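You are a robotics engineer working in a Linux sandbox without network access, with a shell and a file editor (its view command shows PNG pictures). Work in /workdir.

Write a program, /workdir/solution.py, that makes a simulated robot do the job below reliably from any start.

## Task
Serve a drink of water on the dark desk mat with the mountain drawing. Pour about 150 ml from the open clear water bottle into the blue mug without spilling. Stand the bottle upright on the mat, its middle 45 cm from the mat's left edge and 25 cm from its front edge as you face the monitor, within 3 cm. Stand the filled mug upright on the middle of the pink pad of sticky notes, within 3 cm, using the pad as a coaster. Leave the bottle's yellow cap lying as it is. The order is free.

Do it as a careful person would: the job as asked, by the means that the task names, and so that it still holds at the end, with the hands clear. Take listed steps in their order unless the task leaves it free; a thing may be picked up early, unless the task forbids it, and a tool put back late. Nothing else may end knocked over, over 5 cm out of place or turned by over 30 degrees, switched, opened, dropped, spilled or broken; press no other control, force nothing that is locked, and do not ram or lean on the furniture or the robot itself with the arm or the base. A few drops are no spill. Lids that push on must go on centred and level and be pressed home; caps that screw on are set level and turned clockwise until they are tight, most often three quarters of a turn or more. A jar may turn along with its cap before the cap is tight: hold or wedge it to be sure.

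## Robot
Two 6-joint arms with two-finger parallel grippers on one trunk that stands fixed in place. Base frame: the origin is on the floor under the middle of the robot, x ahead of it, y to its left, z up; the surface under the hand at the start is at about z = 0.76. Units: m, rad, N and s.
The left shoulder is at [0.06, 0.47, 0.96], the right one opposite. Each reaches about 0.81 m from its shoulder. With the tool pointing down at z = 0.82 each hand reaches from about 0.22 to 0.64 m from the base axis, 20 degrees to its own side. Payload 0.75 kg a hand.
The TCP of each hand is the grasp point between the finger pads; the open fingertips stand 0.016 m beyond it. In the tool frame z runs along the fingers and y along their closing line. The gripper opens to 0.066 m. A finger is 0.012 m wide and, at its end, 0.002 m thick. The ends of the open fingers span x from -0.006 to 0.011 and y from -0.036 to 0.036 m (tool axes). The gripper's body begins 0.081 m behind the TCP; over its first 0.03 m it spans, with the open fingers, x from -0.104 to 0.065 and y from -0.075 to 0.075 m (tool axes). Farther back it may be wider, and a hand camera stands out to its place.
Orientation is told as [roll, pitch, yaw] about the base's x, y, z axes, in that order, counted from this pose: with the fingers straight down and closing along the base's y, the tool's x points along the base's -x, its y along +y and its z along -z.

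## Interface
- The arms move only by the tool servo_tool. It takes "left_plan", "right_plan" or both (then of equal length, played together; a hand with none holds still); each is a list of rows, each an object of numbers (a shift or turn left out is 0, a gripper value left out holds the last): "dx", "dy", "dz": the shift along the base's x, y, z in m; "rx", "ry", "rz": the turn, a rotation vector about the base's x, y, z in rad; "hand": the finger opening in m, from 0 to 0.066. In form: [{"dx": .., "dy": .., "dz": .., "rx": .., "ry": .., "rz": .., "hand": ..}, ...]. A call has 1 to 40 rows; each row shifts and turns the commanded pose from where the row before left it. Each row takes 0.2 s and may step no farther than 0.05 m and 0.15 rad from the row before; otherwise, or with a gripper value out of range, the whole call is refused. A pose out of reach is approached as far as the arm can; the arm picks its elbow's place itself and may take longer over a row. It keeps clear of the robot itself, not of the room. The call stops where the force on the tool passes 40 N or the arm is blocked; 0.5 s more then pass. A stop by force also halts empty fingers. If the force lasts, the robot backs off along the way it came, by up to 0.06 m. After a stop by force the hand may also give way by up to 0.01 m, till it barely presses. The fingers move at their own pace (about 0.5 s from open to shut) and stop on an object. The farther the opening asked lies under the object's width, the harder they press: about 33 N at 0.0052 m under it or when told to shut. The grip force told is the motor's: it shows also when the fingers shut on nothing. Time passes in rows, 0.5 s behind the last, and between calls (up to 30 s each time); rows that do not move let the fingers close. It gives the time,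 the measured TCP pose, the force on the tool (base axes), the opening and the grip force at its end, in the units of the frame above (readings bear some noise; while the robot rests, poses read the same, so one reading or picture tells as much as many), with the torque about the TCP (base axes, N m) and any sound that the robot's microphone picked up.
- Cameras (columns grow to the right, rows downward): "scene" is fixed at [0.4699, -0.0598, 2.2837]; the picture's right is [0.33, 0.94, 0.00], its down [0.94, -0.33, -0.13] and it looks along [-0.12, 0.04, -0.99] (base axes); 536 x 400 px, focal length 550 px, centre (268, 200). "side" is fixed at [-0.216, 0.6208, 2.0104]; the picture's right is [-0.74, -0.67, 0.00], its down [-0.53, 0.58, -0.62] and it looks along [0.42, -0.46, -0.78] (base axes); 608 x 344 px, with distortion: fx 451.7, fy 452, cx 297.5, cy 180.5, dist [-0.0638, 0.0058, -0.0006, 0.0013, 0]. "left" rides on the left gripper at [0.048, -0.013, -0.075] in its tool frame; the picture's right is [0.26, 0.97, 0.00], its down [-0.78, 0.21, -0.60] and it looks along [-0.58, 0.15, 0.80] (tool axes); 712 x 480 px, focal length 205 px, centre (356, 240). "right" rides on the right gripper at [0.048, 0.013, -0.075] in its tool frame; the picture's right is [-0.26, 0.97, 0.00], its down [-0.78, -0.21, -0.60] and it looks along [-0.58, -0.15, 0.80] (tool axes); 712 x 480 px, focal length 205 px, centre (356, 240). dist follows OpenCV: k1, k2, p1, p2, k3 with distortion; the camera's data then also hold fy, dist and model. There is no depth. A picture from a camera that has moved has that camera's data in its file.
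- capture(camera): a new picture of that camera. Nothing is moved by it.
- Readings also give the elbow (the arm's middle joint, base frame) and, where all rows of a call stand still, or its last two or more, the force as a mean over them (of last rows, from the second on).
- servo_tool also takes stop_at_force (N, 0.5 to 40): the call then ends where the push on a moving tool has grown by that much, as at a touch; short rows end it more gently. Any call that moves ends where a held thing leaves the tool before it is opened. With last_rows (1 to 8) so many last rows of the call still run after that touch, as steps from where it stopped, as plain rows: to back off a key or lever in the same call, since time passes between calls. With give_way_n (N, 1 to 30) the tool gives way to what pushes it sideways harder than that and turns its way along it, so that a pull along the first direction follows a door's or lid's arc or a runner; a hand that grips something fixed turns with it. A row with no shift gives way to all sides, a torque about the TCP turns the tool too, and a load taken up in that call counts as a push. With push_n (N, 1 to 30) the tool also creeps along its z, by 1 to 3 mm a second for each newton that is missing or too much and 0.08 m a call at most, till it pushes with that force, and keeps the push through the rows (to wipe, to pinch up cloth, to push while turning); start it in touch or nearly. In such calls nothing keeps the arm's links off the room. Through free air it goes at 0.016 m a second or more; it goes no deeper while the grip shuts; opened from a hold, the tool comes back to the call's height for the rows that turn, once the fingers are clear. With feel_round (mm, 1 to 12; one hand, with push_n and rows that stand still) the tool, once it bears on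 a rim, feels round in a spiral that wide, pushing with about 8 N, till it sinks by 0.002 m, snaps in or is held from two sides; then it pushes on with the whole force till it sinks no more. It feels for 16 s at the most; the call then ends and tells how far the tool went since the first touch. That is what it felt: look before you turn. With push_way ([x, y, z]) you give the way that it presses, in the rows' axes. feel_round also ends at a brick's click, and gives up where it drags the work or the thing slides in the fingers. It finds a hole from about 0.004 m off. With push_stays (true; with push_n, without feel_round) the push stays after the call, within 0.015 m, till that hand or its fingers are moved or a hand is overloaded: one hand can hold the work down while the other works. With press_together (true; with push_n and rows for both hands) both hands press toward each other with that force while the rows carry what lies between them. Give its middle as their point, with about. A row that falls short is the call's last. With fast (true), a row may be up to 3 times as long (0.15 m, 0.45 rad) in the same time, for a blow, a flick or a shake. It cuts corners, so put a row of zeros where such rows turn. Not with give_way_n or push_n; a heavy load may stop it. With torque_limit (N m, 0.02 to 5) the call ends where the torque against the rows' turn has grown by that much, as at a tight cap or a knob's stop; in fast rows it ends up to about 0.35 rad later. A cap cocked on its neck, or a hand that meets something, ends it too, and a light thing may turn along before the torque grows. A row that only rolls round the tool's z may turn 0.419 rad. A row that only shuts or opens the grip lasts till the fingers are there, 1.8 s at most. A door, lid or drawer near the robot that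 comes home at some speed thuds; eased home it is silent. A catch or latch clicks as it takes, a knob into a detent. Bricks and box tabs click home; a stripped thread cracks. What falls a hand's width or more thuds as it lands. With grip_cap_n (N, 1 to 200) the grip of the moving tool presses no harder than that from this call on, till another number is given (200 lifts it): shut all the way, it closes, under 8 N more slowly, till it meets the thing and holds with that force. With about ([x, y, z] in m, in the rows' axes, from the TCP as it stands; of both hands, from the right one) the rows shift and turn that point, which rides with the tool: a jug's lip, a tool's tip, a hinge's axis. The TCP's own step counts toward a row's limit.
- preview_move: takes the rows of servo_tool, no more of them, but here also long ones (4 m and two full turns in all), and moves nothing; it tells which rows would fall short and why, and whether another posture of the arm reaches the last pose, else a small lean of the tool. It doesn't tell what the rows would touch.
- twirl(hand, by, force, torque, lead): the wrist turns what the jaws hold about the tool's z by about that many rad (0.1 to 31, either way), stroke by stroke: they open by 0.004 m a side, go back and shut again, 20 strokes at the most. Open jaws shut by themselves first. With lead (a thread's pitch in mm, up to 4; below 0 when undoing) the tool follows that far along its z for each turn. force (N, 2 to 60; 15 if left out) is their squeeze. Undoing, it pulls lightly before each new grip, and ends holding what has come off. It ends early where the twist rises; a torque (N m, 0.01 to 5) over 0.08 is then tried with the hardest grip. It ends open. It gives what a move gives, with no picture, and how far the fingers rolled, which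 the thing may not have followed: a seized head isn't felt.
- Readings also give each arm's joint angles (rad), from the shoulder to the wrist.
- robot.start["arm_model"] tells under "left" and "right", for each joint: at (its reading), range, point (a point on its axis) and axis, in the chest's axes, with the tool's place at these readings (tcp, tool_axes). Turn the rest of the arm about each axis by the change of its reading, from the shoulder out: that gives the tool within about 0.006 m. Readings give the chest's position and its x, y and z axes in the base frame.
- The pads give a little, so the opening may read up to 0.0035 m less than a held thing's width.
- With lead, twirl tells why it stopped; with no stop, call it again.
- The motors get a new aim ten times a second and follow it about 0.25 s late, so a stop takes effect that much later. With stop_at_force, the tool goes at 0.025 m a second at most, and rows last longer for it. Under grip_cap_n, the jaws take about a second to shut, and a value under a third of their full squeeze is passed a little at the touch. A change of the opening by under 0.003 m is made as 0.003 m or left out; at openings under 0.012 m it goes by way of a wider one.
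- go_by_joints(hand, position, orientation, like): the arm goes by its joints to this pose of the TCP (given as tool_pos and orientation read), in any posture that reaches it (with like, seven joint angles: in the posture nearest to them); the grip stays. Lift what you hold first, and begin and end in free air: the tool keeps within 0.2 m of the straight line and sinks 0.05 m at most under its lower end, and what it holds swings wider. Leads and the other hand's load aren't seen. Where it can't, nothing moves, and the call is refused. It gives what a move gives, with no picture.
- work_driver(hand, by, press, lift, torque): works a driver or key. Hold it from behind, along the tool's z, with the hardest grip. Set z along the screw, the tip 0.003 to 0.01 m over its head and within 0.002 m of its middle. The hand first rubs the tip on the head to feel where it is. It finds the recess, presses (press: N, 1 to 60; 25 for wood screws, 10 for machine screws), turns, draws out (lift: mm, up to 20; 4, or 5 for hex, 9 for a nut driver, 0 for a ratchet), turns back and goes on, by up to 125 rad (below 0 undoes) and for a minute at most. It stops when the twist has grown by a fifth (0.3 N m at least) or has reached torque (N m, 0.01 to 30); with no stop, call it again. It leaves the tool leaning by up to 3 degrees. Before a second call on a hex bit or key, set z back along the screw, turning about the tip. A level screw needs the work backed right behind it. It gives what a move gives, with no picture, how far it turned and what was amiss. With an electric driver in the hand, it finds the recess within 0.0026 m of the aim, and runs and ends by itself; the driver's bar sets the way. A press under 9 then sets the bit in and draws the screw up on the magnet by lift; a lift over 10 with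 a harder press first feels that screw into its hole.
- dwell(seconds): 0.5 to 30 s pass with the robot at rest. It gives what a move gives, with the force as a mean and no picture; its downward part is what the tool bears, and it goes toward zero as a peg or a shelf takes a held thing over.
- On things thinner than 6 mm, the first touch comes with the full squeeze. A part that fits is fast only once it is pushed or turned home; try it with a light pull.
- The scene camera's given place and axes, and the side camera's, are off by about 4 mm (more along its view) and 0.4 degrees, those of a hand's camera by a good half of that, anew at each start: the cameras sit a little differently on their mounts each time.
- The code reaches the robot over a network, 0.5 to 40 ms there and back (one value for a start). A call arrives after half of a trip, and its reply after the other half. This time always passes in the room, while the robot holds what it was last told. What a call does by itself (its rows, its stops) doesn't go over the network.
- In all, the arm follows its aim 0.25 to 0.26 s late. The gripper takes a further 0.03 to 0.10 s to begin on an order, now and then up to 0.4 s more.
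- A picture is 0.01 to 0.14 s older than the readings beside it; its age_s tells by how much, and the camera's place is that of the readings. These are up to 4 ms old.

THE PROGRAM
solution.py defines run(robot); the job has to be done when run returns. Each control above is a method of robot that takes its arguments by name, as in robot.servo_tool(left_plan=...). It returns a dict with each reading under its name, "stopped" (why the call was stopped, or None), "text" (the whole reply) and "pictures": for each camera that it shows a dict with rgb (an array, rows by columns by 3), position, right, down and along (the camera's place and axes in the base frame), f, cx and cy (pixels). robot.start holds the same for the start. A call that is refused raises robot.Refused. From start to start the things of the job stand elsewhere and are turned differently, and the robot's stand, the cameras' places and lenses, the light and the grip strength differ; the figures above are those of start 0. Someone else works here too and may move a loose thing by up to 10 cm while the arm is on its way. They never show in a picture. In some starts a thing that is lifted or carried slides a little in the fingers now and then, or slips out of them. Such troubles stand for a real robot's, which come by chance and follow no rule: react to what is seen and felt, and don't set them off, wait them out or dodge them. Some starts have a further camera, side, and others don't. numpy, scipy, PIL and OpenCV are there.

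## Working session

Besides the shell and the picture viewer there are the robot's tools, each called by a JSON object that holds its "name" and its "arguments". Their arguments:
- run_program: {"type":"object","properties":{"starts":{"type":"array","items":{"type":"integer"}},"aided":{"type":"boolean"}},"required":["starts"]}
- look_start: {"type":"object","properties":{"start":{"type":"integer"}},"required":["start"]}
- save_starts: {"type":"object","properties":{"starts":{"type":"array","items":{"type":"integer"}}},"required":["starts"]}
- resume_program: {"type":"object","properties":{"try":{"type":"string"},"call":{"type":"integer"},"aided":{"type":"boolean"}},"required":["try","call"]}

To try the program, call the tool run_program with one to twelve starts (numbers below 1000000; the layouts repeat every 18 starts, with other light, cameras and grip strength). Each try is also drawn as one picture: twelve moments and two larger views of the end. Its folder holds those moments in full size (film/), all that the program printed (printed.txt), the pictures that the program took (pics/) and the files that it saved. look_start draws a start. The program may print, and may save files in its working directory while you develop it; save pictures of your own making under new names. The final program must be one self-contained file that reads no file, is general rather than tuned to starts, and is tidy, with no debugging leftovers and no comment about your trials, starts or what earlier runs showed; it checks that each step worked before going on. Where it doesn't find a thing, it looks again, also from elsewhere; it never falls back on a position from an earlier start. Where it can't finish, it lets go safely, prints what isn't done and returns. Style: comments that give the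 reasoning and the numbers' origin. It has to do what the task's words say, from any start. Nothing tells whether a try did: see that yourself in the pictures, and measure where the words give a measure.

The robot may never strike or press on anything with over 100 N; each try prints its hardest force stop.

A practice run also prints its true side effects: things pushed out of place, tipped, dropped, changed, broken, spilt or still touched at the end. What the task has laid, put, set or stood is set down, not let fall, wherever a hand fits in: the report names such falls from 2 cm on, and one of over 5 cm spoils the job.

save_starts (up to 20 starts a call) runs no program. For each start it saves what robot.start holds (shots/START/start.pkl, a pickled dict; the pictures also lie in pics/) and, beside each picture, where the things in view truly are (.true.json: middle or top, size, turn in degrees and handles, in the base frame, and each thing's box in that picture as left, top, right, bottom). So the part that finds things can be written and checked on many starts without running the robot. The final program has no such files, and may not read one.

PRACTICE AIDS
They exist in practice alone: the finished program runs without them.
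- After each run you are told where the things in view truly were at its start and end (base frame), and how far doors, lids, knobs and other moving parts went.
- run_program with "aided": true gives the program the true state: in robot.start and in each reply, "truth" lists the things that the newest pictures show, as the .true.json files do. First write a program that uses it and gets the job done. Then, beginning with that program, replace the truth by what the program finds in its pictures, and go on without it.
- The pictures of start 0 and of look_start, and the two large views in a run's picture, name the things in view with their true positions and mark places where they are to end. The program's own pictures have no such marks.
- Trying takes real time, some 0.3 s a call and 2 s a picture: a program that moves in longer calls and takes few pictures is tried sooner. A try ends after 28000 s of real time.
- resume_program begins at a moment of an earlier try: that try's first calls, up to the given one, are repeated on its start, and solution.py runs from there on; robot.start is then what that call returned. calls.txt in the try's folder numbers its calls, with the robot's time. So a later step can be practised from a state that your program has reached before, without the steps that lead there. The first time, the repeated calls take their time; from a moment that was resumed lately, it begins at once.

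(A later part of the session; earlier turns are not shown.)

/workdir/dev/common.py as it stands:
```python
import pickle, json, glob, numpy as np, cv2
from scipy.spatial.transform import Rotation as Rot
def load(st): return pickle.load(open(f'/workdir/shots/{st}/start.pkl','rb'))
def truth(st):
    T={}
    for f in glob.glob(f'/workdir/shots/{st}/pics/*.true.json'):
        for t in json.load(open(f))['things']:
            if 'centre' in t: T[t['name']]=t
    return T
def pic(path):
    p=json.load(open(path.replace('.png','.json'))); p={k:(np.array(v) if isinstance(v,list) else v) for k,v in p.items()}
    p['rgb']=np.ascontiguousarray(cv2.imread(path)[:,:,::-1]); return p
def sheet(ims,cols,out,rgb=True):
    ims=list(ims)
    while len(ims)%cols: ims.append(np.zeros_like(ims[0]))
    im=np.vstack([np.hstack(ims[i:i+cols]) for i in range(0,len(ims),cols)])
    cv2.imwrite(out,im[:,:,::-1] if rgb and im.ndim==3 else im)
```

View /workdir/v/a.png

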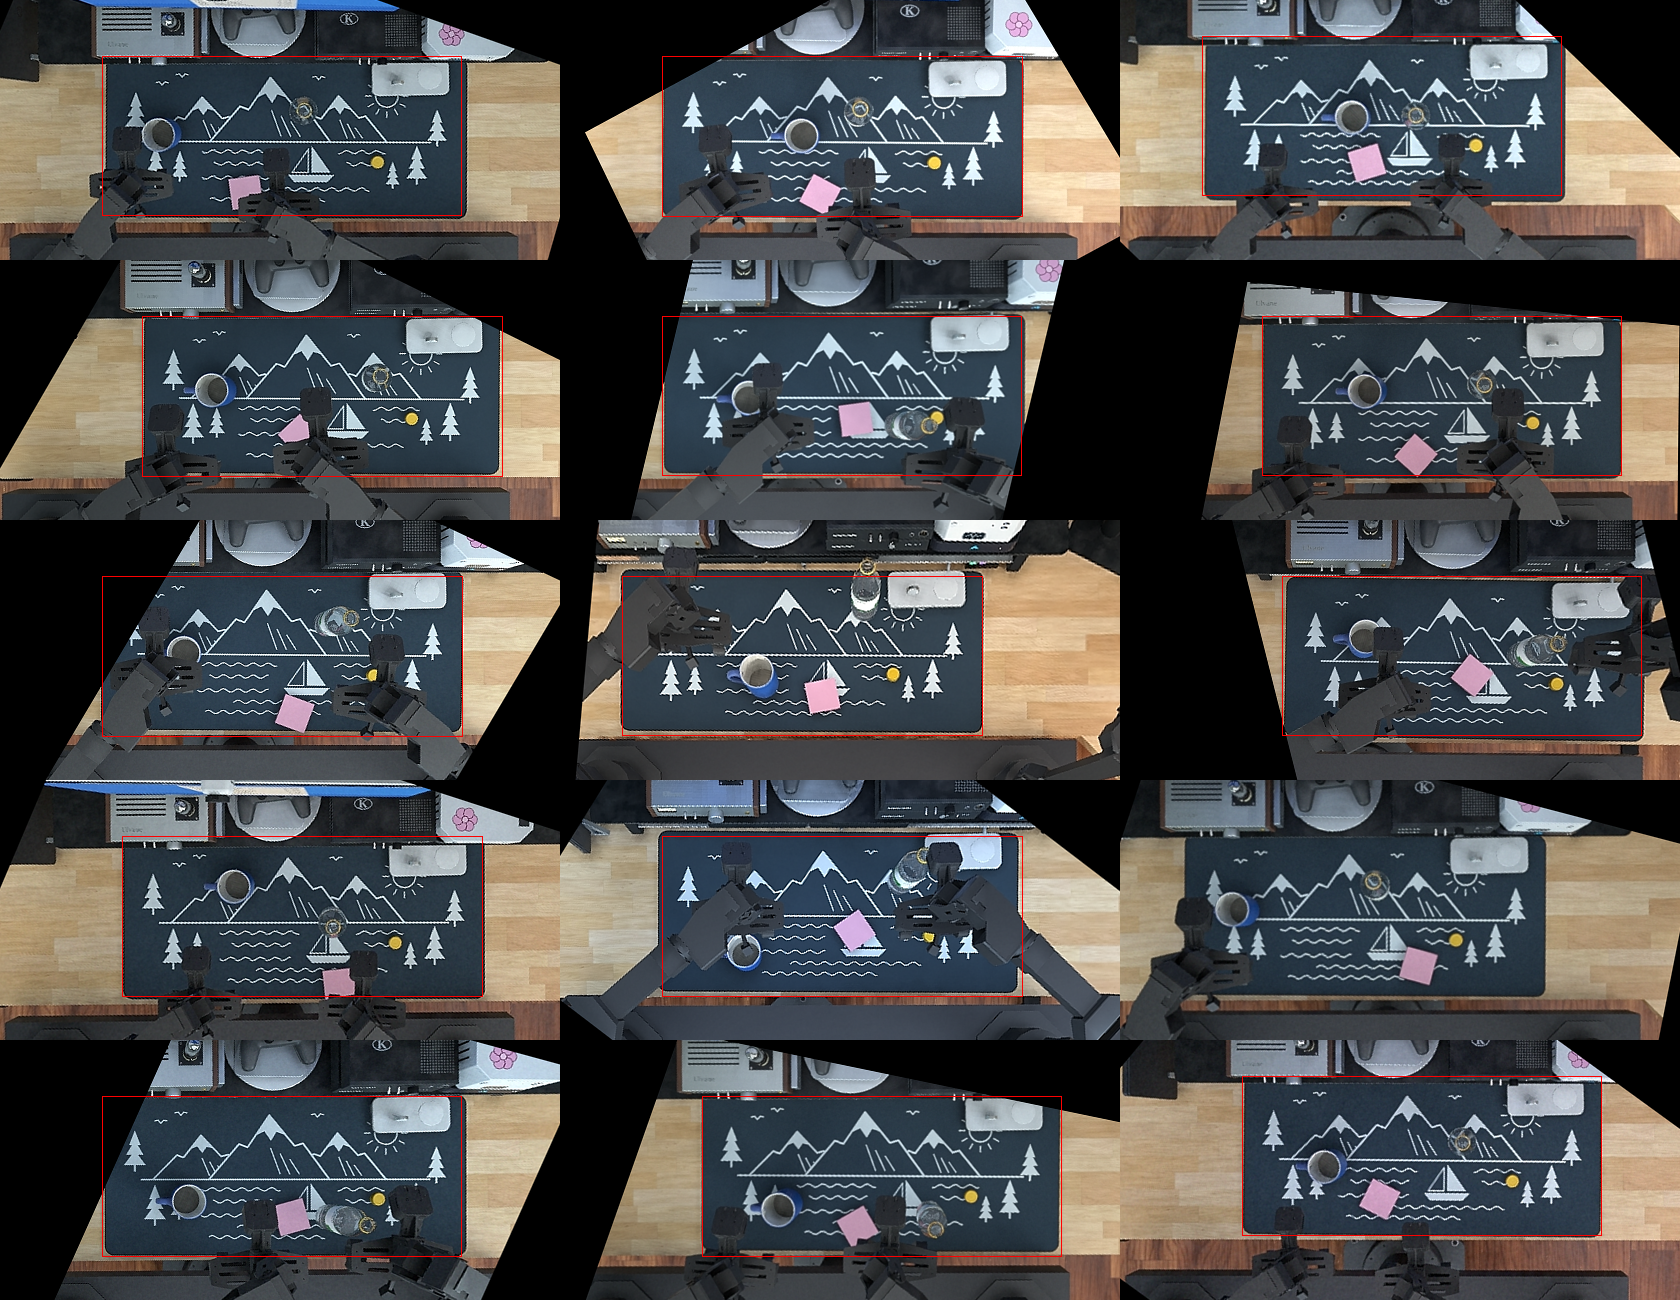

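```bash
cd /workdir/dev; cat > reg.py <<'E'
import numpy as np, cv2
from scipy.optimize import least_squares
from scipy.spatial.transform import Rotation as Rot
MAT_Z=0.763
class View:
    def __init__(s,p):
        s.rgb=np.ascontiguousarray(p['rgb']); s.pos=np.array(p['position'],float)
        s.R=Rot.from_matrix(np.array([p['right'],p['down'],p['along']]).T).as_matrix()
        s.f=p['f']; s.c=np.array([p['cx'],p['cy']])-0.5
    def moved(s,shift,turn):
        o=View.__new__(View); o.__dict__.update(s.__dict__)
        o.pos=s.pos+shift; o.R=Rot.from_rotvec(turn).as_matrix()@s.R
        return o
    def project(s,P):
        q=(np.asarray(P)-s.pos)@s.R
        z=np.maximum(q[...,2:],1e-4)
        return q[...,:2]/z*s.f+s.c
    def ray(s,uv):
        d=(np.asarray(uv,float)-s.c)/s.f
        return np.concatenate([d,np.ones_like(d[...,:1])],-1)@s.R.T
    def on_level(s,uv,z):
        d=s.ray(uv)
        return s.pos+d*((z-s.pos[2])/np.minimum(d[...,2:],-1e-3))
    def sample(s,P,img=None):
        return cv2.remap(s.rgb if img is None else img,s.project(P).astype(np.float32),None,cv2.INTER_LINEAR)
    def sees(s,P,m=2):
        uv=s.project(P); h,w=s.rgb.shape[:2]
        return (uv[...,0]>m)&(uv[...,0]<w-1-m)&(uv[...,1]>m)&(uv[...,1]<h-1-m)
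CELL=0.002
def grid(x0,x1,y0,y1,z,cell=CELL):
    X,Y=np.meshgrid(np.arange(x0,x1,cell),np.arange(y0,y1,cell),indexing='ij')
    return np.stack([X,Y,0*X+z],-1)
class Map:
    H=12
    def __init__(s,view,c):
        s.P=grid(c[0]-.199,c[0]+.199,c[1]-.449,c[1]+.449,MAT_Z)
        s.img=s.flat(view)
        ok=view.sees(s.P); H=s.H
        s.spots=[(i,j) for i in range(H,s.img.shape[0]-H,10) for j in range(H,s.img.shape[1]-H,10)
                 if ok[i-H:i+H+1,j-H:j+H+1].all() and s.img[i-H:i+H+1,j-H:j+H+1].std()>12]
    def flat(s,view):
        g=view.rgb[...,1].astype(np.float32)
        return cv2.GaussianBlur(view.sample(s.P,g),(0,0),0.8)
    def match(s,view,reach):
        H=s.H
        W=cv2.copyMakeBorder(s.flat(view),reach,reach,reach,reach,cv2.BORDER_REPLICATE)
        pts,sc=[],[]
        for i,j in s.spots:
            P=s.P[i,j]; d=P-view.pos; L=np.linalg.norm(d)
            if not view.sees(P,6) or L*L/abs(d[2])/view.f>0.012: continue
            pts.append(P); sc.append(cv2.matchTemplate(W[i-H:i+H+1+2*reach,j-H:j+H+1+2*reach],s.img[i-H:i+H+1,j-H:j+H+1],cv2.TM_CCOEFF_NORMED))
        return np.array(pts),np.nan_to_num(np.array(sc))
    def locate(s,view,span=9):
        reach=36
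        pts,sc=s.match(view,reach)
        if len(pts)<8: return None,0,0
        sc=np.array([cv2.dilate(np.clip(a,0,1)**3,np.ones((5,5))) for a in sc])
        a=np.radians(np.arange(-span,span+.1,1.0)); T=np.stack(np.meshgrid(a,a,a),-1).reshape(-1,3)
        Rs=Rot.from_rotvec(T).as_matrix()
        d=np.einsum('nk,tkj->tnj',pts-view.pos,Rs)
        Q=view.pos+d*((MAT_Z-view.pos[2])/np.minimum(d[...,2:],-1e-3))
        ij=np.clip(np.round((Q-pts)[...,:2]/CELL).astype(int)+reach,0,2*reach)
        score=sc[np.arange(len(pts)),ij[...,0],ij[...,1]].sum(1)
        x=np.r_[0,0,0,T[score.argmax()]]
        for reach in (8,5,3,3):
            v=view.moved(x[:3],x[3:])
            pts,sc=s.match(v,reach)
            P,Q,L=[],[],[]
            for p,c in zip(pts,sc):
                i,j=np.unravel_index(c.argmax(),c.shape)
                if c[i,j]<0.75 or not(0<i<2*reach and 0<j<2*reach): continue
                n=c[i-1:i+2,j-1:j+2].astype(float)
                g=np.array([n[2,1]-n[0,1],n[1,2]-n[1,0]])/2
                xy=(n[2,2]+n[0,0]-n[0,2]-n[2,0])/4
                Hs=-np.array([[n[2,1]+n[0,1]-2*n[1,1],xy],[xy,n[1,2]+n[1,0]-2*n[1,1]]])
                w,U=np.linalg.eigh(Hs); w=np.maximum(w,1e-3)
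                off=np.array([i,j])-reach+np.clip(U@(U.T@g/w),-1,1)
                P.append(p); Q.append(p+np.r_[off*CELL,0]); L.append((U*np.sqrt(w/0.1)).T)
            if len(P)<6: return None,len(P),0
            P,L=np.array(P),np.array(L); uv=v.project(np.array(Q))
            def res(x):
                e=(view.moved(x[:3],x[3:]).on_level(uv,MAT_Z)-P)[:,:2]
                return np.r_[np.einsum('nij,nj->ni',L,e).ravel()/0.0007,x[:3]/0.03,x[3:]/0.15]
            o=least_squares(res,x,loss='cauchy',x_scale=0.01); x=o.x
        e=np.linalg.norm(o.fun[:-6].reshape(-1,2),axis=1)
        return view.moved(x[:3],x[3:]),int((e<2).sum()),x
E
cat > t2.py <<'E'
from common import *
from reg import *
import time
np.set_printoptions(precision=1,suppress=True)
for st in range(18):
    s=load(st); T=truth(st)
    c=T['desk mat']['centre'] if 'desk mat' in T else [0.41,0.045]
    m=Map(View(s['pictures']['scene']),c)
    for h in ('left','right'):
        v=View(s['pictures'][h]); t=time.time()
        w,n,x=m.locate(v)
        if w is None: print(st,h,'none',n); continue
        tcp=np.array(s[h+'_tool_pos']); tt=w.pos+w.R@v.R.T@(tcp-v.pos)
        print(st,h,n,'cam',x[:3]*1000,'rot',np.degrees(x[3:]),'tcp',(tt-tcp)*1000,round(time.time()-t,2))
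E
python3 t2.py
```

```text
0 left 194 cam [-11.2 -16.8  -4.5] rot [ 1.2 -5.3 -0.1] tcp [ -4.5 -15.3   0.4] 0.9
0 right 259 cam [ -0.8 -14.7   7.3] rot [-1.9  1.3  2.1] tcp [ -1.9 -15.5   6.8] 1.08
1 left 201 cam [ -9.2 -12.1   5.2] rot [-2.1 -1.5  6.3] tcp [-8.9 -9.7  5.9] 0.95
1 right 308 cam [-6.6  1.1 -4.5] rot [-3.3 -5.6  3.6] tcp [1.2 0.3 1.3] 1.06
2 left 297 cam [-16.1  -9.6   3. ] rot [-1.9  0.5  1.2] tcp [-17.  -11.2   2.2] 1.11
2 right 261 cam [-12.8  -3.2   0.3] rot [ 0.1 -0.5 -0.1] tcp [-12.2  -3.2   0.7] 1.0
3 left 229 cam [ 8.1 -2.2 -3.2] rot [-0.7  1.1  1.2] tcp [ 6.4 -2.1 -4.2] 0.93
3 right 314 cam [ 5.8 -0.3 -6.3] rot [-0.6 -1.8  3.9] tcp [ 8.9  2.2 -4.7] 1.05
4 left 235 cam [ 2.6 -2.3  5.4] rot [-0.5  1.1  1.4] tcp [ 0.7 -1.8  4.3] 0.81
4 right 251 cam [ 3.8 -1.9  2.2] rot [-0.1 -0.4 -2. ] tcp [ 3.8 -3.7  2.5] 1.04
5 left 211 cam [-5.4  5.2 -0.2] rot [ 1.5  1.  -1. ] tcp [-6.4  6.4 -0.6] 0.83
5 right 311 cam [-2.5 -1.2  0.4] rot [ 1.   1.8 -0.9] tcp [-5.  -0.6 -1.3] 1.16
6 left 169 cam [17.9  5.4  7.1] rot [0.6 2.6 1.1] tcp [14.2  7.1  5.2] 0.66
6 right 245 cam [17.2  2.4 -1.9] rot [-1.5 -1.5 -1.7] tcp [18.7 -0.9 -0.3] 0.95
7 left 275 cam [13.8  4.  -2.7] rot [ 2.7 -1.6 -2.4] tcp [16.3  5.5 -0.7] 1.11
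7 right 68 cam [13.4 -8.3  3.4] rot [ 1.6 -0.7 -0.6] tcp [14.2 -6.7  3.6] 0.26
8 left 183 cam [4.4 3.4 1.1] rot [ 1.   2.9 -1.9] tcp [ 1.   3.3 -1. ] 0.81
8 right 248 cam [-2.4 -8.   1. ] rot [ 3.8  3.  -0.7] tcp [-6.5 -3.5 -2. ] 1.03
9 left 281 cam [-6.7 -1.6  6.4] rot [-1.4  3.3  0.7] tcp [-11.2  -2.9   3.6] 1.0
9 right 345 cam [ 2.6 -8.6 -0.7] rot [-1.4  0.6 -1.2] tcp [  1.5 -11.3  -0.8] 1.18
10 left 183 cam [12.7  8.7  0.1] rot [ 2.4 -0.8  0.6] tcp [13.5 12.3  1.4] 0.76
10 right 223 cam [10.6  1.5  9.8] rot [1.5 3.3 2.3] tcp [6.7 5.3 6.8] 1.03
11 left 319 cam [ 1.7 -6.4  1.1] rot [ 1.3 -1.3  0.8] tcp [ 3.2 -4.   2.5] 0.95
11 right 58 cam [  1.4 -11.2  -3.7] rot [-1.7 -0.5  0.8] tcp [  2.2 -12.8  -3. ] 0.25
12 left 241 cam [ -4.5 -12.5   0.9] rot [-2.3 -0.5  2.6] tcp [ -4.5 -13.4   0.8] 1.11
12 right 254 cam [ 4.  -8.7  4.5] rot [-1.1  0.1 -0.9] tcp [  3.6 -10.9   4.6] 0.95
13 left 216 cam [ 7.3  6.5 -2.6] rot [-0.3  0.2 -4.9] tcp [ 8.   2.  -2.9] 0.99
13 right 350 cam [13.4  9.4 -2.9] rot [-2.7 -3.3 -1.9] tcp [17.1  4.4  0.7] 1.06
14 left 226 cam [9.2 6.3 0.5] rot [0.6 2.6 1.5] tcp [ 5.4  8.4 -1.4] 0.99
14 right 300 cam [-1.4  4.4 -4.8] rot [ 0.3 -1.8  0.8] tcp [ 1.1  5.4 -3.3] 1.1
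15 left 195 cam [-1.4  4.5 -3. ] rot [-1.6 -2.3 -3.3] tcp [ 2.3 -0.4 -1.3] 0.89
15 right 232 cam [5.4 5.5 3.3] rot [ 0.8 -0.8  2.7] tcp [7.  8.8 3.7] 0.91
16 left 210 cam [-13.3  -8.   -7.4] rot [ 2.1 -1.7 -0.1] tcp [-11.1  -5.3  -5.4] 0.96
16 right 184 cam [-17.4  -3.9   1.9] rot [ 0.6 -1.1 -0.4] tcp [-16.1  -3.4   2.7] 0.68
17 left 180 cam [2.7 9.7 3.2] rot [ 0.4  0.7 -5.1] tcp [2.9 5.9 2.8] 0.92
17 right 240 cam [-0.1 11.  -4.2] rot [ 0.4 -1.  -2.4] tcp [ 0.7  9.4 -3.4] 1.11
```

```bash
cd /workdir/dev; cat > t3.py <<'E'
from common import *
from reg import *
np.set_printoptions(precision=1,suppress=True)
P='/workdir/runs/002_start0/pics/'
sc=View(pic(P+'021_scene.png'))
# shift the overhead camera so that the pad lies at its true place
G=grid(0.2,0.35,-0.05,0.12,0.773,0.001); im=sc.sample(G).astype(int)
mk=(im[...,0]-im[...,1]>20)&(im[...,2]>im[...,1]); off=G[mk].mean(0)-[0.276,0.046,0.773]; print(off*1000)
sc=sc.moved(-off,np.zeros(3))
m=Map(sc,[0.411,-0.054])
ims=[]
for n in ('000_right','000_left','023_right','027_right','031_right'):
    v=View(pic(P+n+'.png')); w,k,x=m.locate(v)
    print(n,k,None if w is None else (x[:3]*1000,np.degrees(x[3:])))
    if w is None: w=v
    b=np.array([0.477,-0.094,0.763]); d=b-w.pos; d[2]=0; d/=np.linalg.norm(d); s=np.array([d[1],-d[0],0])
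    Z,S=np.meshgrid(np.arange(0.23,-0.02,-0.0003),np.arange(-0.051,0.051,0.0003),indexing='ij')
    im=cv2.remap(w.rgb,w.project(b+Z[...,None]*[0,0,1]+S[...,None]*s).astype(np.float32),None,cv2.INTER_CUBIC)
    for z in np.arange(0,0.23,0.01):
        r=int((0.23-z)/0.0003); cv2.line(im,(0,r),(12,r),(255,0,0)); cv2.putText(im,str(int(round(z*1000))),(14,r+4),0,0.35,(255,255,0))
    for y in (-0.032,0,0.032):
        c=int((y+0.051)/0.0003); im[::6,c]=(255,0,0)
    ims.append(im)
sheet(ims,5,'/workdir/v/a.png')
E
python3 t3.py
```

```text
[-4.4 -9.9  0. ]
000_right 322 (array([ 3.3, -4.7,  7.2]), array([-1.9,  1.2,  2.1]))
000_left 212 (array([-6.8, -6.9, -4.4]), array([ 1.2, -5.3, -0. ]))
023_right 18 (array([ 2.3, -3.8,  6.9]), array([ 0.2, -2. ,  2.1]))
027_right 80 (array([ 7.7, -2.6,  4.9]), array([ 1.1, -2.5,  1.3]))
031_right 72 (array([ 7.2, -4.6,  6.6]), array([ 1.2, -2.6,  1. ]))
```

View /workdir/v/a.png

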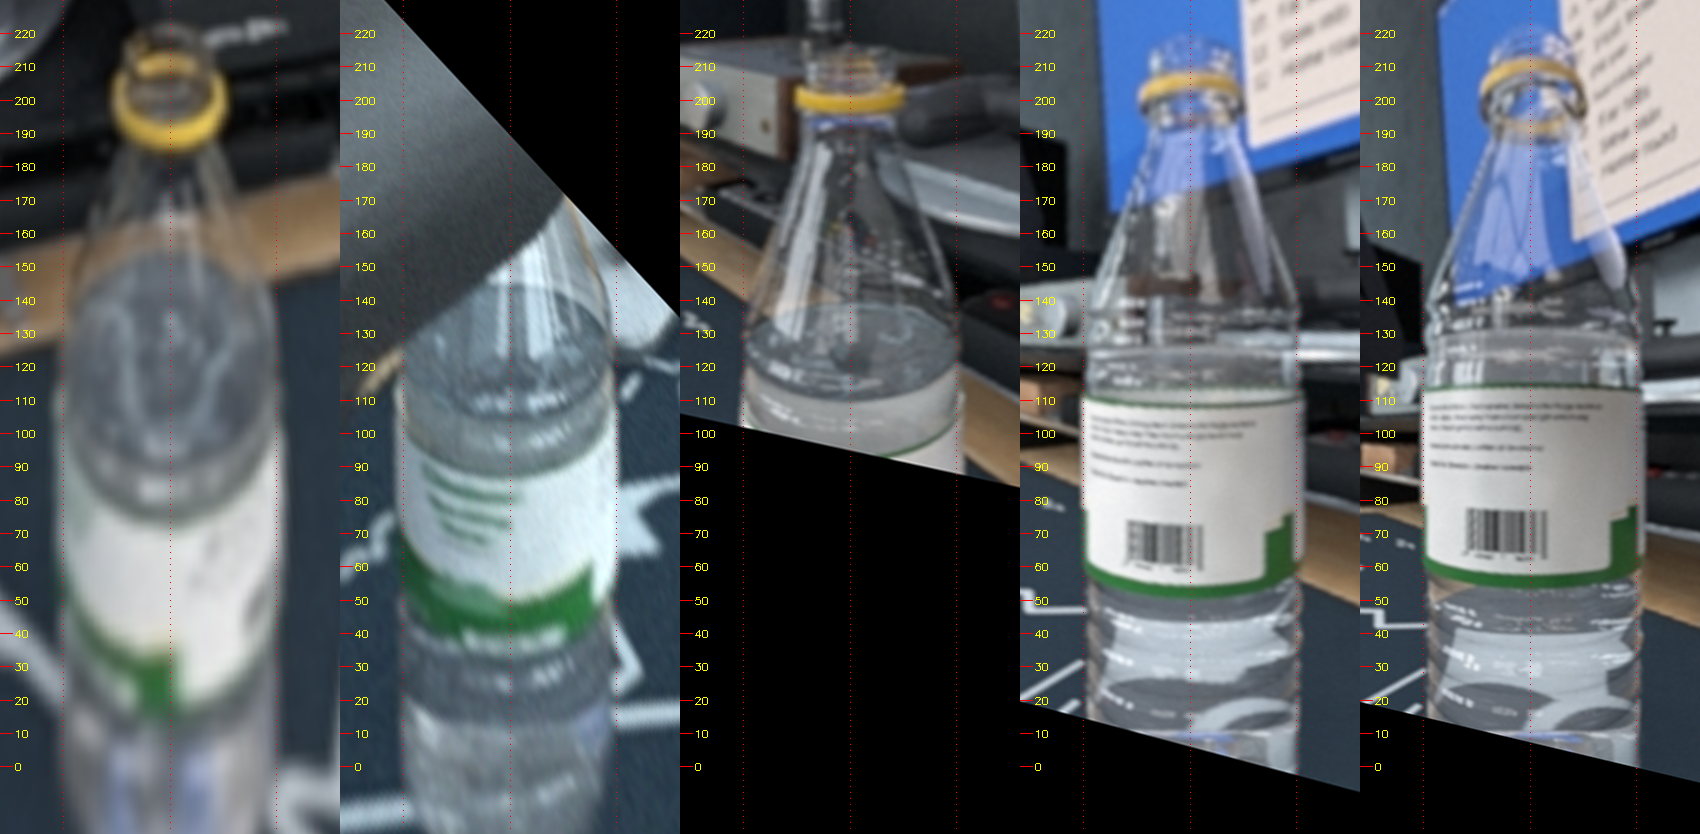

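```bash
cd /workdir/dev; cat > arm.py <<'E'
import pickle
R0=np.diag([-1.,1,-1]); UP=np.array([0,0,1.])
np.set_printoptions(precision=4,suppress=True,linewidth=200)
def rv(w): return Rot.from_rotvec(w).as_matrix()
def toolR(az,down):
    return Rot.from_euler('ZY',[az,-(np.pi/2-down)]).as_matrix()@R0
LOG=[]
class Rig:
    def __init__(s,robot):
        s.robot=robot; s.r=robot.start; s.fix={h:(np.zeros(3),np.eye(3)) for h in ('left','right')}
    def read(s,h): return np.array(s.r[h+'_tool_pos']), Rot.from_euler('xyz',s.r[h+'_orientation']).as_matrix()@R0
    def pose(s,h):
        p,R=s.read(h); return p+s.fix[h][0], s.fix[h][1]@R
    def took(s,r):
        s.r=r
        extra=[l for l in r['text'].split('\n') if not l.startswith(('left','right','chest','t:'))]
        if extra or r['stopped']: print('   TEXT',r['t'],extra,r['stopped'])
    def step(s,h,d,w,step=0.025,turn=0.1,**kw):
        n=int(max(1,np.ceil(np.linalg.norm(d)/step),np.ceil(np.linalg.norm(w)/turn)))
        row=dict(zip(('dx','dy','dz','rx','ry','rz'),map(float,np.r_[d,w]/n)))
        while n>0:
            s.took(s.robot.servo_tool(**{h+'_plan':[row]*min(n,40)},**kw)); n-=40
    def go(s,h,p,R,tries=1,tol=0.001,**kw):
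        for _ in range(tries):
            q,Q=s.pose(h); w=Rot.from_matrix(R@Q.T).as_rotvec()
            if np.linalg.norm(p-q)<tol and np.linalg.norm(w)<0.01: break
            s.step(h,p-q,w,**kw)
    def grip(s,h,w,**kw): s.took(s.robot.servo_tool(**{h+'_plan':[{'hand':w}]},**kw))
    def snap(s,cam,tag=''):
        c=s.robot.capture(camera=cam)
        LOG.append(dict(cam=cam,tag=tag,pic=c['pictures'][cam],truth=c.get('truth'),r={k:v for k,v in s.r.items() if k not in('pictures','truth')}))
        s.truth=c.get('truth')
        return View(c['pictures'][cam])
    def look(s,h,tag=''):
        v=s.snap(h,tag); w,n,x=s.map.locate(v)
        if w is None or n<15: print('look',h,tag,'FAILED',n); return v
        p,R=s.read(h); D=w.R@v.R.T
        s.fix[h]=(w.pos+D@(p-v.pos)-p,D)
        print('look',h,tag,n,np.round(s.fix[h][0]*1000,1),np.round(np.degrees(x[3:]),1),s.r[h+'_joint angles'])
        return w
def T(lst,name): return [t for t in lst if t['name']==name and 'centre' in t][0]
def setup(robot):
    g=Rig(robot); tr=robot.start['truth']
    g.go('left',np.array([0.3,0.45,1.06]),toolR(0,np.pi/2)); g.go('right',np.array([0.3,-0.5,1.06]),toolR(0,np.pi/2))
    sc=g.snap('scene'); tr=g.truth
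    pad=np.array(T(tr,'sticky notes')['centre']); pad[2]=0.773
    G=grid(pad[0]-.07,pad[0]+.07,pad[1]-.07,pad[1]+.07,0.773,0.001); im=sc.sample(G).astype(int)
    mk=(im[...,0]-im[...,1]>15)&(im[...,2]>im[...,1]); off=G[mk].mean(0)-pad
    g.map=Map(sc.moved(-off,np.zeros(3)),T(tr,'desk mat')['centre']); LOG.append(dict(cam='map',map=g.map.__dict__))
    return g,tr
E
cat > e2.py <<'E'
def run(robot):
    try: main(robot)
    finally: pickle.dump(LOG,open('log.pkl','wb'))
def main(robot):
    g,tr=setup(robot)
    b=np.array(T(tr,'water bottle')['centre']); b[2]=MAT_Z
    m=np.array(T(tr,'mug')['centre']); m[2]=MAT_Z
    az=np.arctan2(b[1]+0.47,b[0]-0.06)+0.3; R=toolR(az,np.radians(17)); a=np.array([np.cos(az),np.sin(az),0])
    G=b+UP*0.09+a*0.008
    p=G-0.11*a+UP*0.06
    g.took(robot.go_by_joints(hand='right',position=list(p),orientation=list(Rot.from_matrix(R@R0.T).as_euler('xyz')),like=[0.5,0,0,2.2,0,-0.7,0]))
    g.look('right','far')
    for back,up in ((0.09,0.01),(0.06,0),(0.045,0),(0.03,0),(0.015,0),(0,0)):
        g.go('right',G-back*a+up*UP,R,tries=4,step=0.01)
        g.look('right',f'back{back}'); q,Q=g.pose('right'); print('   err',(q-(G-back*a+up*UP))*1000,np.degrees(Rot.from_matrix(Q@R.T).as_rotvec()),T(g.truth,'water bottle'))
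    g.grip('right',0.0); print(g.r['right_gripper_width'],g.r['right_finger_force'])
    g.look('right','shut'); print(T(g.truth,'water bottle'))
    g.step('right',UP*0.04,np.zeros(3),step=0.008); print(g.r['right_gripper_width'],g.r['right_finger_force'])
    g.look('right','lift'); print(T(g.truth,'water bottle'))
    # left camera
    d=np.radians(48); laz=np.radians(-65); RL=toolR(laz,d)
    pl=m+UP*0.095-0.085*RL[:,2]-0.048*RL[:,0]+0.013*RL[:,1]
    g.go('left',pl+UP*0.05,RL); g.look('left','hi'); g.go('left',pl,RL,tries=2); g.look('left','empty'); g.snap('scene')
    az=np.radians(15); a=np.array([np.cos(az),np.sin(az),0]); t=np.cross(UP,a); R=toolR(az,np.radians(17))
    def at(th,h,off):
        Rt=rv(-a*np.radians(th)); lip=m+UP*(0.095+h)-t*off
        return lip-Rt@(UP*0.123+t*0.012-a*0.008),Rt@R
    for th,h,off in ((0,0.15,0.07),(30,0.11,0.05),(50,0.06,0.025),(60,0.035,0.015)):
        g.go('right',*at(th,h,off),tries=2,step=0.015,turn=0.06); g.look('right',f'th{th}'); print(T(g.truth,'water bottle'))
    g.go('right',*at(62,0.03,0.012),tries=3,step=0.015,turn=0.06)
    for th in range(64,88,2):
        g.go('right',*at(th,0.028,0.012),turn=0.02)
        g.snap('left',f'th{th}'); g.look('right',f'th{th}'); print(th,T(g.truth,'water bottle'),T(g.truth,'mug'))
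        g.took(robot.dwell(seconds=2)); g.snap('left',f'th{th}b')
    g.snap('scene'); g.snap('side')
    for th,h,off in ((60,0.035,0.015),(30,0.11,0.05),(0,0.15,0.07)):
        g.go('right',*at(th,h,off),step=0.015,turn=0.06)
        g.snap('left',f'back{th}')
    g.look('right','up'); print(T(g.truth,'water bottle'))
E
cat reg.py arm.py e2.py > ../solution.py
```

```text
(no output)
```

{"name": "run_program", "arguments": {"starts": [5], "aided": true}}

```text
start 5: the program crashed; ended at 6 s after 3 calls; force stops 0; side effects: none; picture: runs/003_start5/film.png
truly, at the start (base frame, m): water bottle middle [0.447, -0.249, 0.87], turned 123.0 degrees; mug middle [0.433, 0.039, 0.811], turned 90.0 degrees; desk mat top [0.37, -0.14, 0.763], turned -90.0 degrees; sticky notes middle [0.271, -0.089, 0.768], turned 48.0 degrees; headphone level knob middle [0.584, -0.366, 0.942], turned to 0.0 degrees (shut 0.0, open 270.0); amplifier volume knob middle [0.591, 0.132, 0.902], turned to 0.0 degrees (shut 0.0, open 270.0); lid middle [0.35, -0.38, 0.77], turned -90.0 degrees; computer power button middle [0.589, -0.485, 0.979], slid to -0.0 (shut 0.0, open 0.002); desk mat middle [0.411, -0.154, 0.762], turned -90.0 degrees; headphone amplifier middle [0.67, -0.336, 0.94], turned -90.0 degrees; amplifier valve middle [0.67, 0.096, 0.966], turned -90.0 degrees; audio converter middle [0.671, -0.333, 0.897], turned -90.0 degrees; monitor screen middle [0.689, -0.07, 1.184], turned to -0.0 degrees (shut 0.0, open 14.0); remote control middle [0.628, 0.044, 0.826], turned -90.0 degrees; watch puck middle [0.545, -0.426, 0.793], turned to 0.0 degrees (shut 0.0, open 88.0); remote control middle [0.628, -0.204, 0.826], turned -90.0 degrees
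truly, at the end (base frame, m): water bottle middle [0.447, -0.249, 0.87], turned 123.0 degrees; mug middle [0.433, 0.039, 0.811], turned 90.0 degrees; desk mat top [0.37, -0.14, 0.763], turned -90.0 degrees; sticky notes middle [0.271, -0.089, 0.768], turned 48.0 degrees; computer power button middle [0.589, -0.485, 0.979], slid to -0.0 (shut 0.0, open 0.002); lid middle [0.35, -0.38, 0.77], turned -90.0 degrees; headphone level knob middle [0.584, -0.366, 0.942], turned to 0.0 degrees (shut 0.0, open 270.0); watch puck middle [0.545, -0.426, 0.793], turned to 0.0 degrees (shut 0.0, open 88.0); wireless charger middle [0.569, -0.462, 0.77], turned -89.0 degrees; mini computer middle [0.686, -0.547, 0.961], turned -91.0 degrees; monitor power button middle [0.691, -0.395, 1.046], slid to -0.0 (shut 0.0, open 0.002); headphone amplifier middle [0.67, -0.336, 0.94], turned -90.0 degrees; drive dock middle [0.686, -0.548, 0.894], turned -91.0 degrees; previous track key middle [0.628, -0.575, 0.785], slid to -0.0 (shut 0.0, open 0.003); audio converter middle [0.671, -0.333, 0.897], turned -90.0 degrees; play key middle [0.628, -0.599, 0.785], slid to -0.0 (shut 0.0, open 0.003)
truly, parts that move: headphone level knob turns from 0 (shut) to 270 (open) degrees: 0 at the start, 0 to 0 on the way, 0 at the end; amplifier volume knob turns from 0 (shut) to 270 (open) degrees: 0 at the start, 0 to 0 on the way, 0 at the end; computer power button slides from 0 (shut) to 2 (open) mm: -0 at the start, -0 to -0 on the way, -0 at the end; monitor screen turns from 0 (shut) to 14 (open) degrees: -0 at the start, -0 to -0 on the way, -0 at the end; watch puck turns from 0 (shut) to 88 (open) degrees: 0 at the start, 0 to 0 on the way, 0 at the end; laptop lid turns from 0 (shut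) to 125 (open) degrees: 0 at the start, 0 to 0 on the way, 0 at the end; monitor power button slides from 0 (shut) to 2 (open) mm: -0 at the start, -0 to -0 on the way, -0 at the end; previous track key slides from 0 (shut) to 3 (open) mm: -0 at the start, -0 to -0 on the way, -0 at the end
Traceback (most recent call last):
  File "solution.py", line 138, in run
    try: main(robot)
         ~~~~^^^^^^^
  File "solution.py", line 141, in main
    g,tr=setup(robot)
         ~~~~~^^^^^^^
  File "solution.py", line 135, in setup
    g.map=Map(sc.moved(-off,np.zeros(3)),T(tr,'desk mat')['centre']); LOG.append(dict(cam='map',map=g.map.__dict__))
                                         ~^^^^^^^^^^^^^^^
  File "solution.py", line 127, in T
    def T(lst,name): return [t for t in lst if t['name']==name and 'centre' in t][0]
                            ~~~~~~~~~~~~~~~~~~~~~~~~~~~~~~~~~~~~~~~~~~~~~~~~~~~~~^^^
IndexError: list index out of range
```

```bash
cd /workdir/dev; sed -i "s/sc=g.snap('scene'); tr=g.truth/sc=g.snap('scene'); tr=g.truth+tr/; s/^def T(lst,name): .*/def T(lst,name): return ([{k:t[k] for k in ('centre','tilt','yaw')} for t in lst if t['name']==name and 'centre' in t]+[None])[0]/" arm.py; cat reg.py arm.py e2.py > ../solution.py; cat /workdir/shots/5/pics/*.true.json | grep -o '"name": "desk mat"[^}]*'
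```

```text
"name": "desk mat", "top": [0.37, -0.14, 0.763], "size": [0.8, 0.27], "yaw": -90.0
"name": "desk mat", "centre": [0.411, -0.154, 0.762], "size": [0.898, 0.398, 0.003], "yaw": -90.0, "tilt": 0, "foot_top_z": [0.76, 0.763], "box": [0, 0, 483, 281]
"name": "desk mat", "top": [0.37, -0.14, 0.763], "size": [0.8, 0.27], "yaw": -90.0
"name": "desk mat", "centre": [0.411, -0.154, 0.762], "size": [0.898, 0.398, 0.003], "yaw": -90.0, "tilt": 0, "foot_top_z": [0.76, 0.763], "box": [162, 0, 712, 258]
"name": "desk mat", "top": [0.37, -0.14, 0.763], "size": [0.8, 0.27], "yaw": -90.0
"name": "desk mat", "centre": [0.411, -0.154, 0.762], "size": [0.898, 0.398, 0.003], "yaw": -90.0, "tilt": 0, "foot_top_z": [0.76, 0.763], "box": [66, 176, 507, 396]
"name": "desk mat", "top": [0.37, -0.14, 0.763], "size": [0.8, 0.27], "yaw": -90.0
"name": "desk mat", "centre": [0.411, -0.154, 0.762], "size": [0.898, 0.398, 0.003], "yaw": -90.0, "tilt": 0, "foot_top_z": [0.76, 0.763], "box": [141, 79, 442, 365]
```

{"name": "run_program", "arguments": {"starts": [5], "aided": true}}

```text
start 5: the program ran to its end; ended at 110 s after 124 calls; force stops 1, the hardest at 40 N; side effects: water bottle is still touched; mug is still touched; picture: runs/004_start5/film.png
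truly, at the start (base frame, m): water bottle middle [0.447, -0.249, 0.87], turned 123.0 degrees; mug middle [0.433, 0.039, 0.811], turned 90.0 degrees; desk mat top [0.37, -0.14, 0.763], turned -90.0 degrees; sticky notes middle [0.271, -0.089, 0.768], turned 48.0 degrees; headphone level knob middle [0.584, -0.366, 0.942], turned to 0.0 degrees (shut 0.0, open 270.0); amplifier volume knob middle [0.591, 0.132, 0.902], turned to 0.0 degrees (shut 0.0, open 270.0); lid middle [0.35, -0.38, 0.77], turned -90.0 degrees; computer power button middle [0.589, -0.485, 0.979], slid to -0.0 (shut 0.0, open 0.002); desk mat middle [0.411, -0.154, 0.762], turned -90.0 degrees; headphone amplifier middle [0.67, -0.336, 0.94], turned -90.0 degrees; amplifier valve middle [0.67, 0.096, 0.966], turned -90.0 degrees; audio converter middle [0.671, -0.333, 0.897], turned -90.0 degrees; monitor screen middle [0.689, -0.07, 1.184], turned to -0.0 degrees (shut 0.0, open 14.0); remote control middle [0.628, 0.044, 0.826], turned -90.0 degrees; watch puck middle [0.545, -0.426, 0.793], turned to 0.0 degrees (shut 0.0, open 88.0); remote control middle [0.628, -0.204, 0.826], turned -90.0 degrees
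truly, at the end (base frame, m): water bottle middle [0.461, -0.036, 0.881], turned 76.0 degrees; mug middle [0.421, 0.053, 0.813], turned 102.0 degrees; desk mat top [0.37, -0.14, 0.763], turned -90.0 degrees; sticky notes middle [0.271, -0.089, 0.768], turned 48.0 degrees; desk mat middle [0.411, -0.154, 0.762], turned -90.0 degrees; amplifier volume knob middle [0.591, 0.132, 0.902], turned to 0.0 degrees (shut 0.0, open 270.0); remote control middle [0.628, 0.044, 0.826], turned -90.0 degrees; organiser tray middle [0.646, 0.044, 0.825], turned -90.0 degrees; portable drive middle [0.682, 0.028, 0.895], turned -90.0 degrees; usb plug middle [0.631, -0.158, 0.763], turned -76.0 degrees; screen standby button middle [0.627, 0.131, 0.837], slid to -0.0 (shut 0.0, open 0.002); amplifier valve middle [0.67, 0.096, 0.966], turned -90.0 degrees; remote control middle [0.628, -0.204, 0.826], turned -90.0 degrees; organiser tray middle [0.646, -0.196, 0.825], turned -90.0 degrees; monitor middle [0.708, -0.092, 0.879], turned -91.0 degrees; game controller middle [0.695, -0.092, 0.918], turned -84.0 degrees
truly, parts that move: headphone level knob turns from 0 (shut) to 270 (open) degrees: 0 at the start, 0 to 0 on the way, 0 at the end; amplifier volume knob turns from 0 (shut) to 270 (open) degrees: 0 at the start, 0 to 0 on the way, 0 at the end; computer power button slides from 0 (shut) to 2 (open) mm: -0 at the start, -0 to -0 on the way, -0 at the end; monitor screen turns from 0 (shut) to 14 (open) degrees: -0 at the start, -0 to -0 on the way, -0 at the end; watch puck turns from 0 (shut) to 88 (open) degrees: 0 at the start, 0 to 0 on the way, 0 at the end; laptop lid turns from 0 (shut) to 125 (open) degrees: 0 at the start, 0 to 0 on the way, 0 at the end; input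 button slides from 0 (shut) to 2 (open) mm: -0 at the start, -0 to -0 on the way, -0 at the end; headphone gain switch turns from 0 (shut) to 34 (open) degrees: -0 at the start, -0 to -0 on the way, -0 at the end
 th74 15 [ 7.  -4.8 -2.9] [1.6 2.8 0.1] [1.072, 0.815, 0.0, 1.677, 1.192, -1.243, -1.93]
74 {'centre': [0.472, -0.073, 0.876], 'tilt': 71, 'yaw': 45.0} {'centre': [0.422, 0.039, 0.811], 'tilt': 0, 'yaw': 105.0}
   TEXT 79.0 ['stops so far: 1, the hardest at 40 N'] None
   TEXT 80.1 ['stops so far: 1, the hardest at 40 N'] None
look right th76 FAILED 13
76 {'centre': [0.472, -0.072, 0.886], 'tilt': 73, 'yaw': 41.0} {'centre': [0.422, 0.039, 0.811], 'tilt': 0, 'yaw': 105.0}
   TEXT 83.0 ['stops so far: 1, the hardest at 40 N'] None
   TEXT 84.1 ['stops so far: 1, the hardest at 40 N'] None
look right th78 FAILED 14
78 {'centre': [0.471, -0.072, 0.878], 'tilt': 75, 'yaw': 38.0} {'centre': [0.422, 0.039, 0.811], 'tilt': 0, 'yaw': 105.0}
   TEXT 87.0 ['stops so far: 1, the hardest at 40 N'] None
   TEXT 88.1 ['stops so far: 1, the hardest at 40 N'] None
look right th80 15 [ 4.9 -3.6 -3.1] [ 1.4  2.2 -0.7] [1.082, 0.84, 0.0, 1.653, 1.197, -1.3, -2.032]
80 {'centre': [0.47, -0.072, 0.877], 'tilt': 78, 'yaw': 35.0} {'centre': [0.422, 0.039, 0.811], 'tilt': 0, 'yaw': 105.0}
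   TEXT 91.0 ['stops so far: 1, the hardest at 40 N'] None
   TEXT 91.9 ['stops so far: 1, the hardest at 40 N'] None
look right th82 16 [ 2.2 -4.1  0.3] [ 0.9  3.3 -0.2] [1.073, 0.84, 0.0, 1.674, 1.185, -1.29, -2.059]
82 {'centre': [0.471, -0.077, 0.87], 'tilt': 80, 'yaw': 32.0} {'centre': [0.422, 0.039, 0.811], 'tilt': 0, 'yaw': 105.0}
   TEXT 94.8 ['stops so far: 1, the hardest at 40 N'] None
   TEXT 95.8 ['stops so far: 1, the hardest at 40 N'] None
look right th84 15 [ 3.1 -5.4 -1. ] [ 1.7  2.7 -0.1] [1.07, 0.838, 0.0, 1.663, 1.168, -1.304, -2.079]
84 {'centre': [0.473, -0.075, 0.877], 'tilt': 81, 'yaw': 30.0} {'centre': [0.422, 0.039, 0.811], 'tilt': 0, 'yaw': 105.0}
   TEXT 98.7 ['stops so far: 1, the hardest at 40 N'] None
   TEXT 99.8 ['stops so far: 1, the hardest at 40 N'] None
look right th86 17 [ 2.4 -7.6 -0.3] [2.5 2.8 0.3] [1.068, 0.836, 0.0, 1.649, 1.171, -1.309, -2.143]
86 {'centre': [0.476, -0.073, 0.882], 'tilt': 84, 'yaw': 24.0} {'centre': [0.422, 0.039, 0.811], 'tilt': 0, 'yaw': 105.0}
   TEXT 102.7 ['stops so far: 1, the hardest at 40 N'] None
   TEXT 104.9 ['stops so far: 1, the hardest at 40 N'] None
   TEXT 107.3 ['stops so far: 1, the hardest at 40 N'] None
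   TEXT 109.9 ['stops so far: 1, the hardest at 40 N'] None
look right up 17 [-3.8 -1.6  2.7] [3.  2.1 0.6] [1.087, 0.735, 0.0, 1.651, 1.25, -0.897, -0.798]
{'centre': [0.461, -0.036, 0.881], 'tilt': 3, 'yaw': 76.0}
```

```bash
cd /workdir; grep -v "stops so far: 1, the hardest at 40 N'\] None" runs/004_start5/printed.txt | head -62 | cut -c1-230
```

```text
look right far 40 [ 9.5 -4.1 -0.8] [ 0.9  1.5 -2. ] [0.038, 0.087, 0.0, 2.705, -0.899, -1.031, 0.278]
look right back0.09 85 [ 9.2 -4.  -1.4] [ 0.5  1.5 -1.9] [0.113, 0.365, 0.0, 2.663, -0.764, -1.197, 0.047]
   err [-0.171   0.8827 -0.5587] [-0.3822 -0.1463  0.5281] {'centre': [0.447, -0.249, 0.87], 'tilt': 0, 'yaw': 123.0}
look right back0.06 65 [ 9.  -4.3 -1.4] [ 0.5  1.6 -1.9] [0.202, 0.435, 0.0, 2.574, -0.674, -1.176, 0.061]
   err [-0.4715  0.6091 -1.9118] [-0.0343  0.2824  0.1611] {'centre': [0.447, -0.249, 0.87], 'tilt': 0, 'yaw': 123.0}
look right back0.045 50 [ 9.3 -4.1 -1.2] [ 0.6  1.5 -1.8] [0.239, 0.435, 0.0, 2.529, -0.648, -1.15, 0.075]
   err [1.1271 1.4204 2.9081] [ 0.2084 -0.6219  0.4639] {'centre': [0.447, -0.249, 0.87], 'tilt': 0, 'yaw': 123.0}
look right back0.03 41 [ 9.2 -4.1 -1.2] [ 0.7  1.6 -1.8] [0.274, 0.447, 0.0, 2.489, -0.614, -1.108, 0.093]
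   err [ 0.3322 -0.1539 -0.4815] [-0.0885  0.1281 -0.0477] {'centre': [0.447, -0.249, 0.87], 'tilt': 0, 'yaw': 123.0}
look right back0.015 28 [ 9.7 -4.  -1.1] [ 0.7  1.7 -1.7] [0.305, 0.461, 0.0, 2.443, -0.592, -1.079, 0.11]
   err [ 0.0489  0.7704 -0.3863] [0.0824 0.2842 0.2071] {'centre': [0.447, -0.248, 0.87], 'tilt': 0, 'yaw': 121.0}
look right back0 19 [ 9.4 -4.4 -0.6] [ 0.7  1.7 -1.7] [0.335, 0.478, 0.0, 2.396, -0.565, -1.049, 0.117]
   err [-0.467   0.3194 -1.3051] [-0.0333  0.2628  0.0789] {'centre': [0.45, -0.245, 0.87], 'tilt': 1, 'yaw': 108.0}
0.0594 28.4
look right shut 20 [ 9.7 -4.4 -0.5] [ 0.7  1.8 -1.7] [0.335, 0.478, 0.0, 2.396, -0.567, -1.051, 0.119]
{'centre': [0.452, -0.246, 0.87], 'tilt': 2, 'yaw': 108.0}
0.0591 27.3
look right lift 23 [ 8.7 -4.5 -0.6] [ 0.9  1.7 -1.9] [0.33, 0.368, 0.0, 2.402, -0.62, -0.937, 0.204]
{'centre': [0.453, -0.249, 0.894], 'tilt': 2, 'yaw': 108.0}
look left hi 209 [-0.9  3.8 -3.6] [ 1.4  0.6 -1.3] [0.723, 0.262, 0.0, 1.599, 0.464, 0.654, -0.691]
look left empty 193 [-0.9  3.1 -3.4] [ 1.3  0.6 -1.4] [0.742, 0.33, 0.0, 1.667, 0.578, 0.483, -0.801]
look right th0 FAILED 12
{'centre': [0.462, -0.044, 0.902], 'tilt': 3, 'yaw': 77.0}
look right th30 FAILED 0
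{'centre': [0.479, -0.08, 0.9], 'tilt': 27, 'yaw': 73.0}
   TEXT 49.3 ['stops so far: 1, the hardest at 40 N', 'stopped in row 3 (right hand): the force on the tool passed its limit at 40 N (the readings are from after the stop); the commanded pose is now the measured one'] stopped in r
look right th50 FAILED 12
{'centre': [0.467, -0.072, 0.867], 'tilt': 46, 'yaw': 70.0}
look right th60 17 [ 2.  -5.7 -2.1] [ 1.7  1.9 -1.3] [1.079, 0.855, 0.0, 1.674, 1.196, -1.176, -1.656]
{'centre': [0.466, -0.068, 0.849], 'tilt': 58, 'yaw': 62.0}
look right th64 16 [ 1.  -2.  -4.4] [ 1.3 -0.3 -4.7] [1.07, 0.878, 0.0, 1.634, 1.201, -1.19, -1.752]
64 {'centre': [0.474, -0.066, 0.848], 'tilt': 62, 'yaw': 58.0} {'centre': [0.422, 0.039, 0.811], 'tilt': 0, 'yaw': 105.0}
look right th66 FAILED 10
66 {'centre': [0.474, -0.076, 0.84], 'tilt': 63, 'yaw': 60.0} {'centre': [0.422, 0.039, 0.811], 'tilt': 0, 'yaw': 105.0}
look right th68 19 [ 4.3 -2.8 -5.1] [ 1.8  1.  -2.2] [1.045, 0.822, 0.0, 1.709, 1.138, -1.141, -1.791]
68 {'centre': [0.475, -0.073, 0.855], 'tilt': 65, 'yaw': 58.0} {'centre': [0.422, 0.039, 0.811], 'tilt': 0, 'yaw': 105.0}
look right th70 16 [ 5.  -2.8 -6. ] [ 1.9  1.1 -1.8] [1.066, 0.819, 0.0, 1.693, 1.185, -1.197, -1.852]
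70 {'centre': [0.471, -0.073, 0.865], 'tilt': 67, 'yaw': 52.0} {'centre': [0.422, 0.039, 0.811], 'tilt': 0, 'yaw': 105.0}
look right th72 17 [ 5.7 -3.9 -4.6] [ 2.   1.9 -0.9] [1.068, 0.817, 0.0, 1.689, 1.187, -1.21, -1.888]
72 {'centre': [0.471, -0.073, 0.868], 'tilt': 69, 'yaw': 50.0} {'centre': [0.422, 0.039, 0.811], 'tilt': 0, 'yaw': 105.0}
look right th74 15 [ 7.  -4.8 -2.9] [1.6 2.8 0.1] [1.072, 0.815, 0.0, 1.677, 1.192, -1.243, -1.93]
74 {'centre': [0.472, -0.073, 0.876], 'tilt': 71, 'yaw': 45.0} {'centre': [0.422, 0.039, 0.811], 'tilt': 0, 'yaw': 105.0}
look right th76 FAILED 13
76 {'centre': [0.472, -0.072, 0.886], 'tilt': 73, 'yaw': 41.0} {'centre': [0.422, 0.039, 0.811], 'tilt': 0, 'yaw': 105.0}
look right th78 FAILED 14
78 {'centre': [0.471, -0.072, 0.878], 'tilt': 75, 'yaw': 38.0} {'centre': [0.422, 0.039, 0.811], 'tilt': 0, 'yaw': 105.0}
look right th80 15 [ 4.9 -3.6 -3.1] [ 1.4  2.2 -0.7] [1.082, 0.84, 0.0, 1.653, 1.197, -1.3, -2.032]
80 {'centre': [0.47, -0.072, 0.877], 'tilt': 78, 'yaw': 35.0} {'centre': [0.422, 0.039, 0.811], 'tilt': 0, 'yaw': 105.0}
look right th82 16 [ 2.2 -4.1  0.3] [ 0.9  3.3 -0.2] [1.073, 0.84, 0.0, 1.674, 1.185, -1.29, -2.059]
82 {'centre': [0.471, -0.077, 0.87], 'tilt': 80, 'yaw': 32.0} {'centre': [0.422, 0.039, 0.811], 'tilt': 0, 'yaw': 105.0}
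look right th84 15 [ 3.1 -5.4 -1. ] [ 1.7  2.7 -0.1] [1.07, 0.838, 0.0, 1.663, 1.168, -1.304, -2.079]
84 {'centre': [0.473, -0.075, 0.877], 'tilt': 81, 'yaw': 30.0} {'centre': [0.422, 0.039, 0.811], 'tilt': 0, 'yaw': 105.0}
look right th86 17 [ 2.4 -7.6 -0.3] [2.5 2.8 0.3] [1.068, 0.836, 0.0, 1.649, 1.171, -1.309, -2.143]
86 {'centre': [0.476, -0.073, 0.882], 'tilt': 84, 'yaw': 24.0} {'centre': [0.422, 0.039, 0.811], 'tilt': 0, 'yaw': 105.0}
look right up 17 [-3.8 -1.6  2.7] [3.  2.1 0.6] [1.087, 0.735, 0.0, 1.651, 1.25, -0.897, -0.798]
{'centre': [0.461, -0.036, 0.881], 'tilt': 3, 'yaw': 76.0}
```

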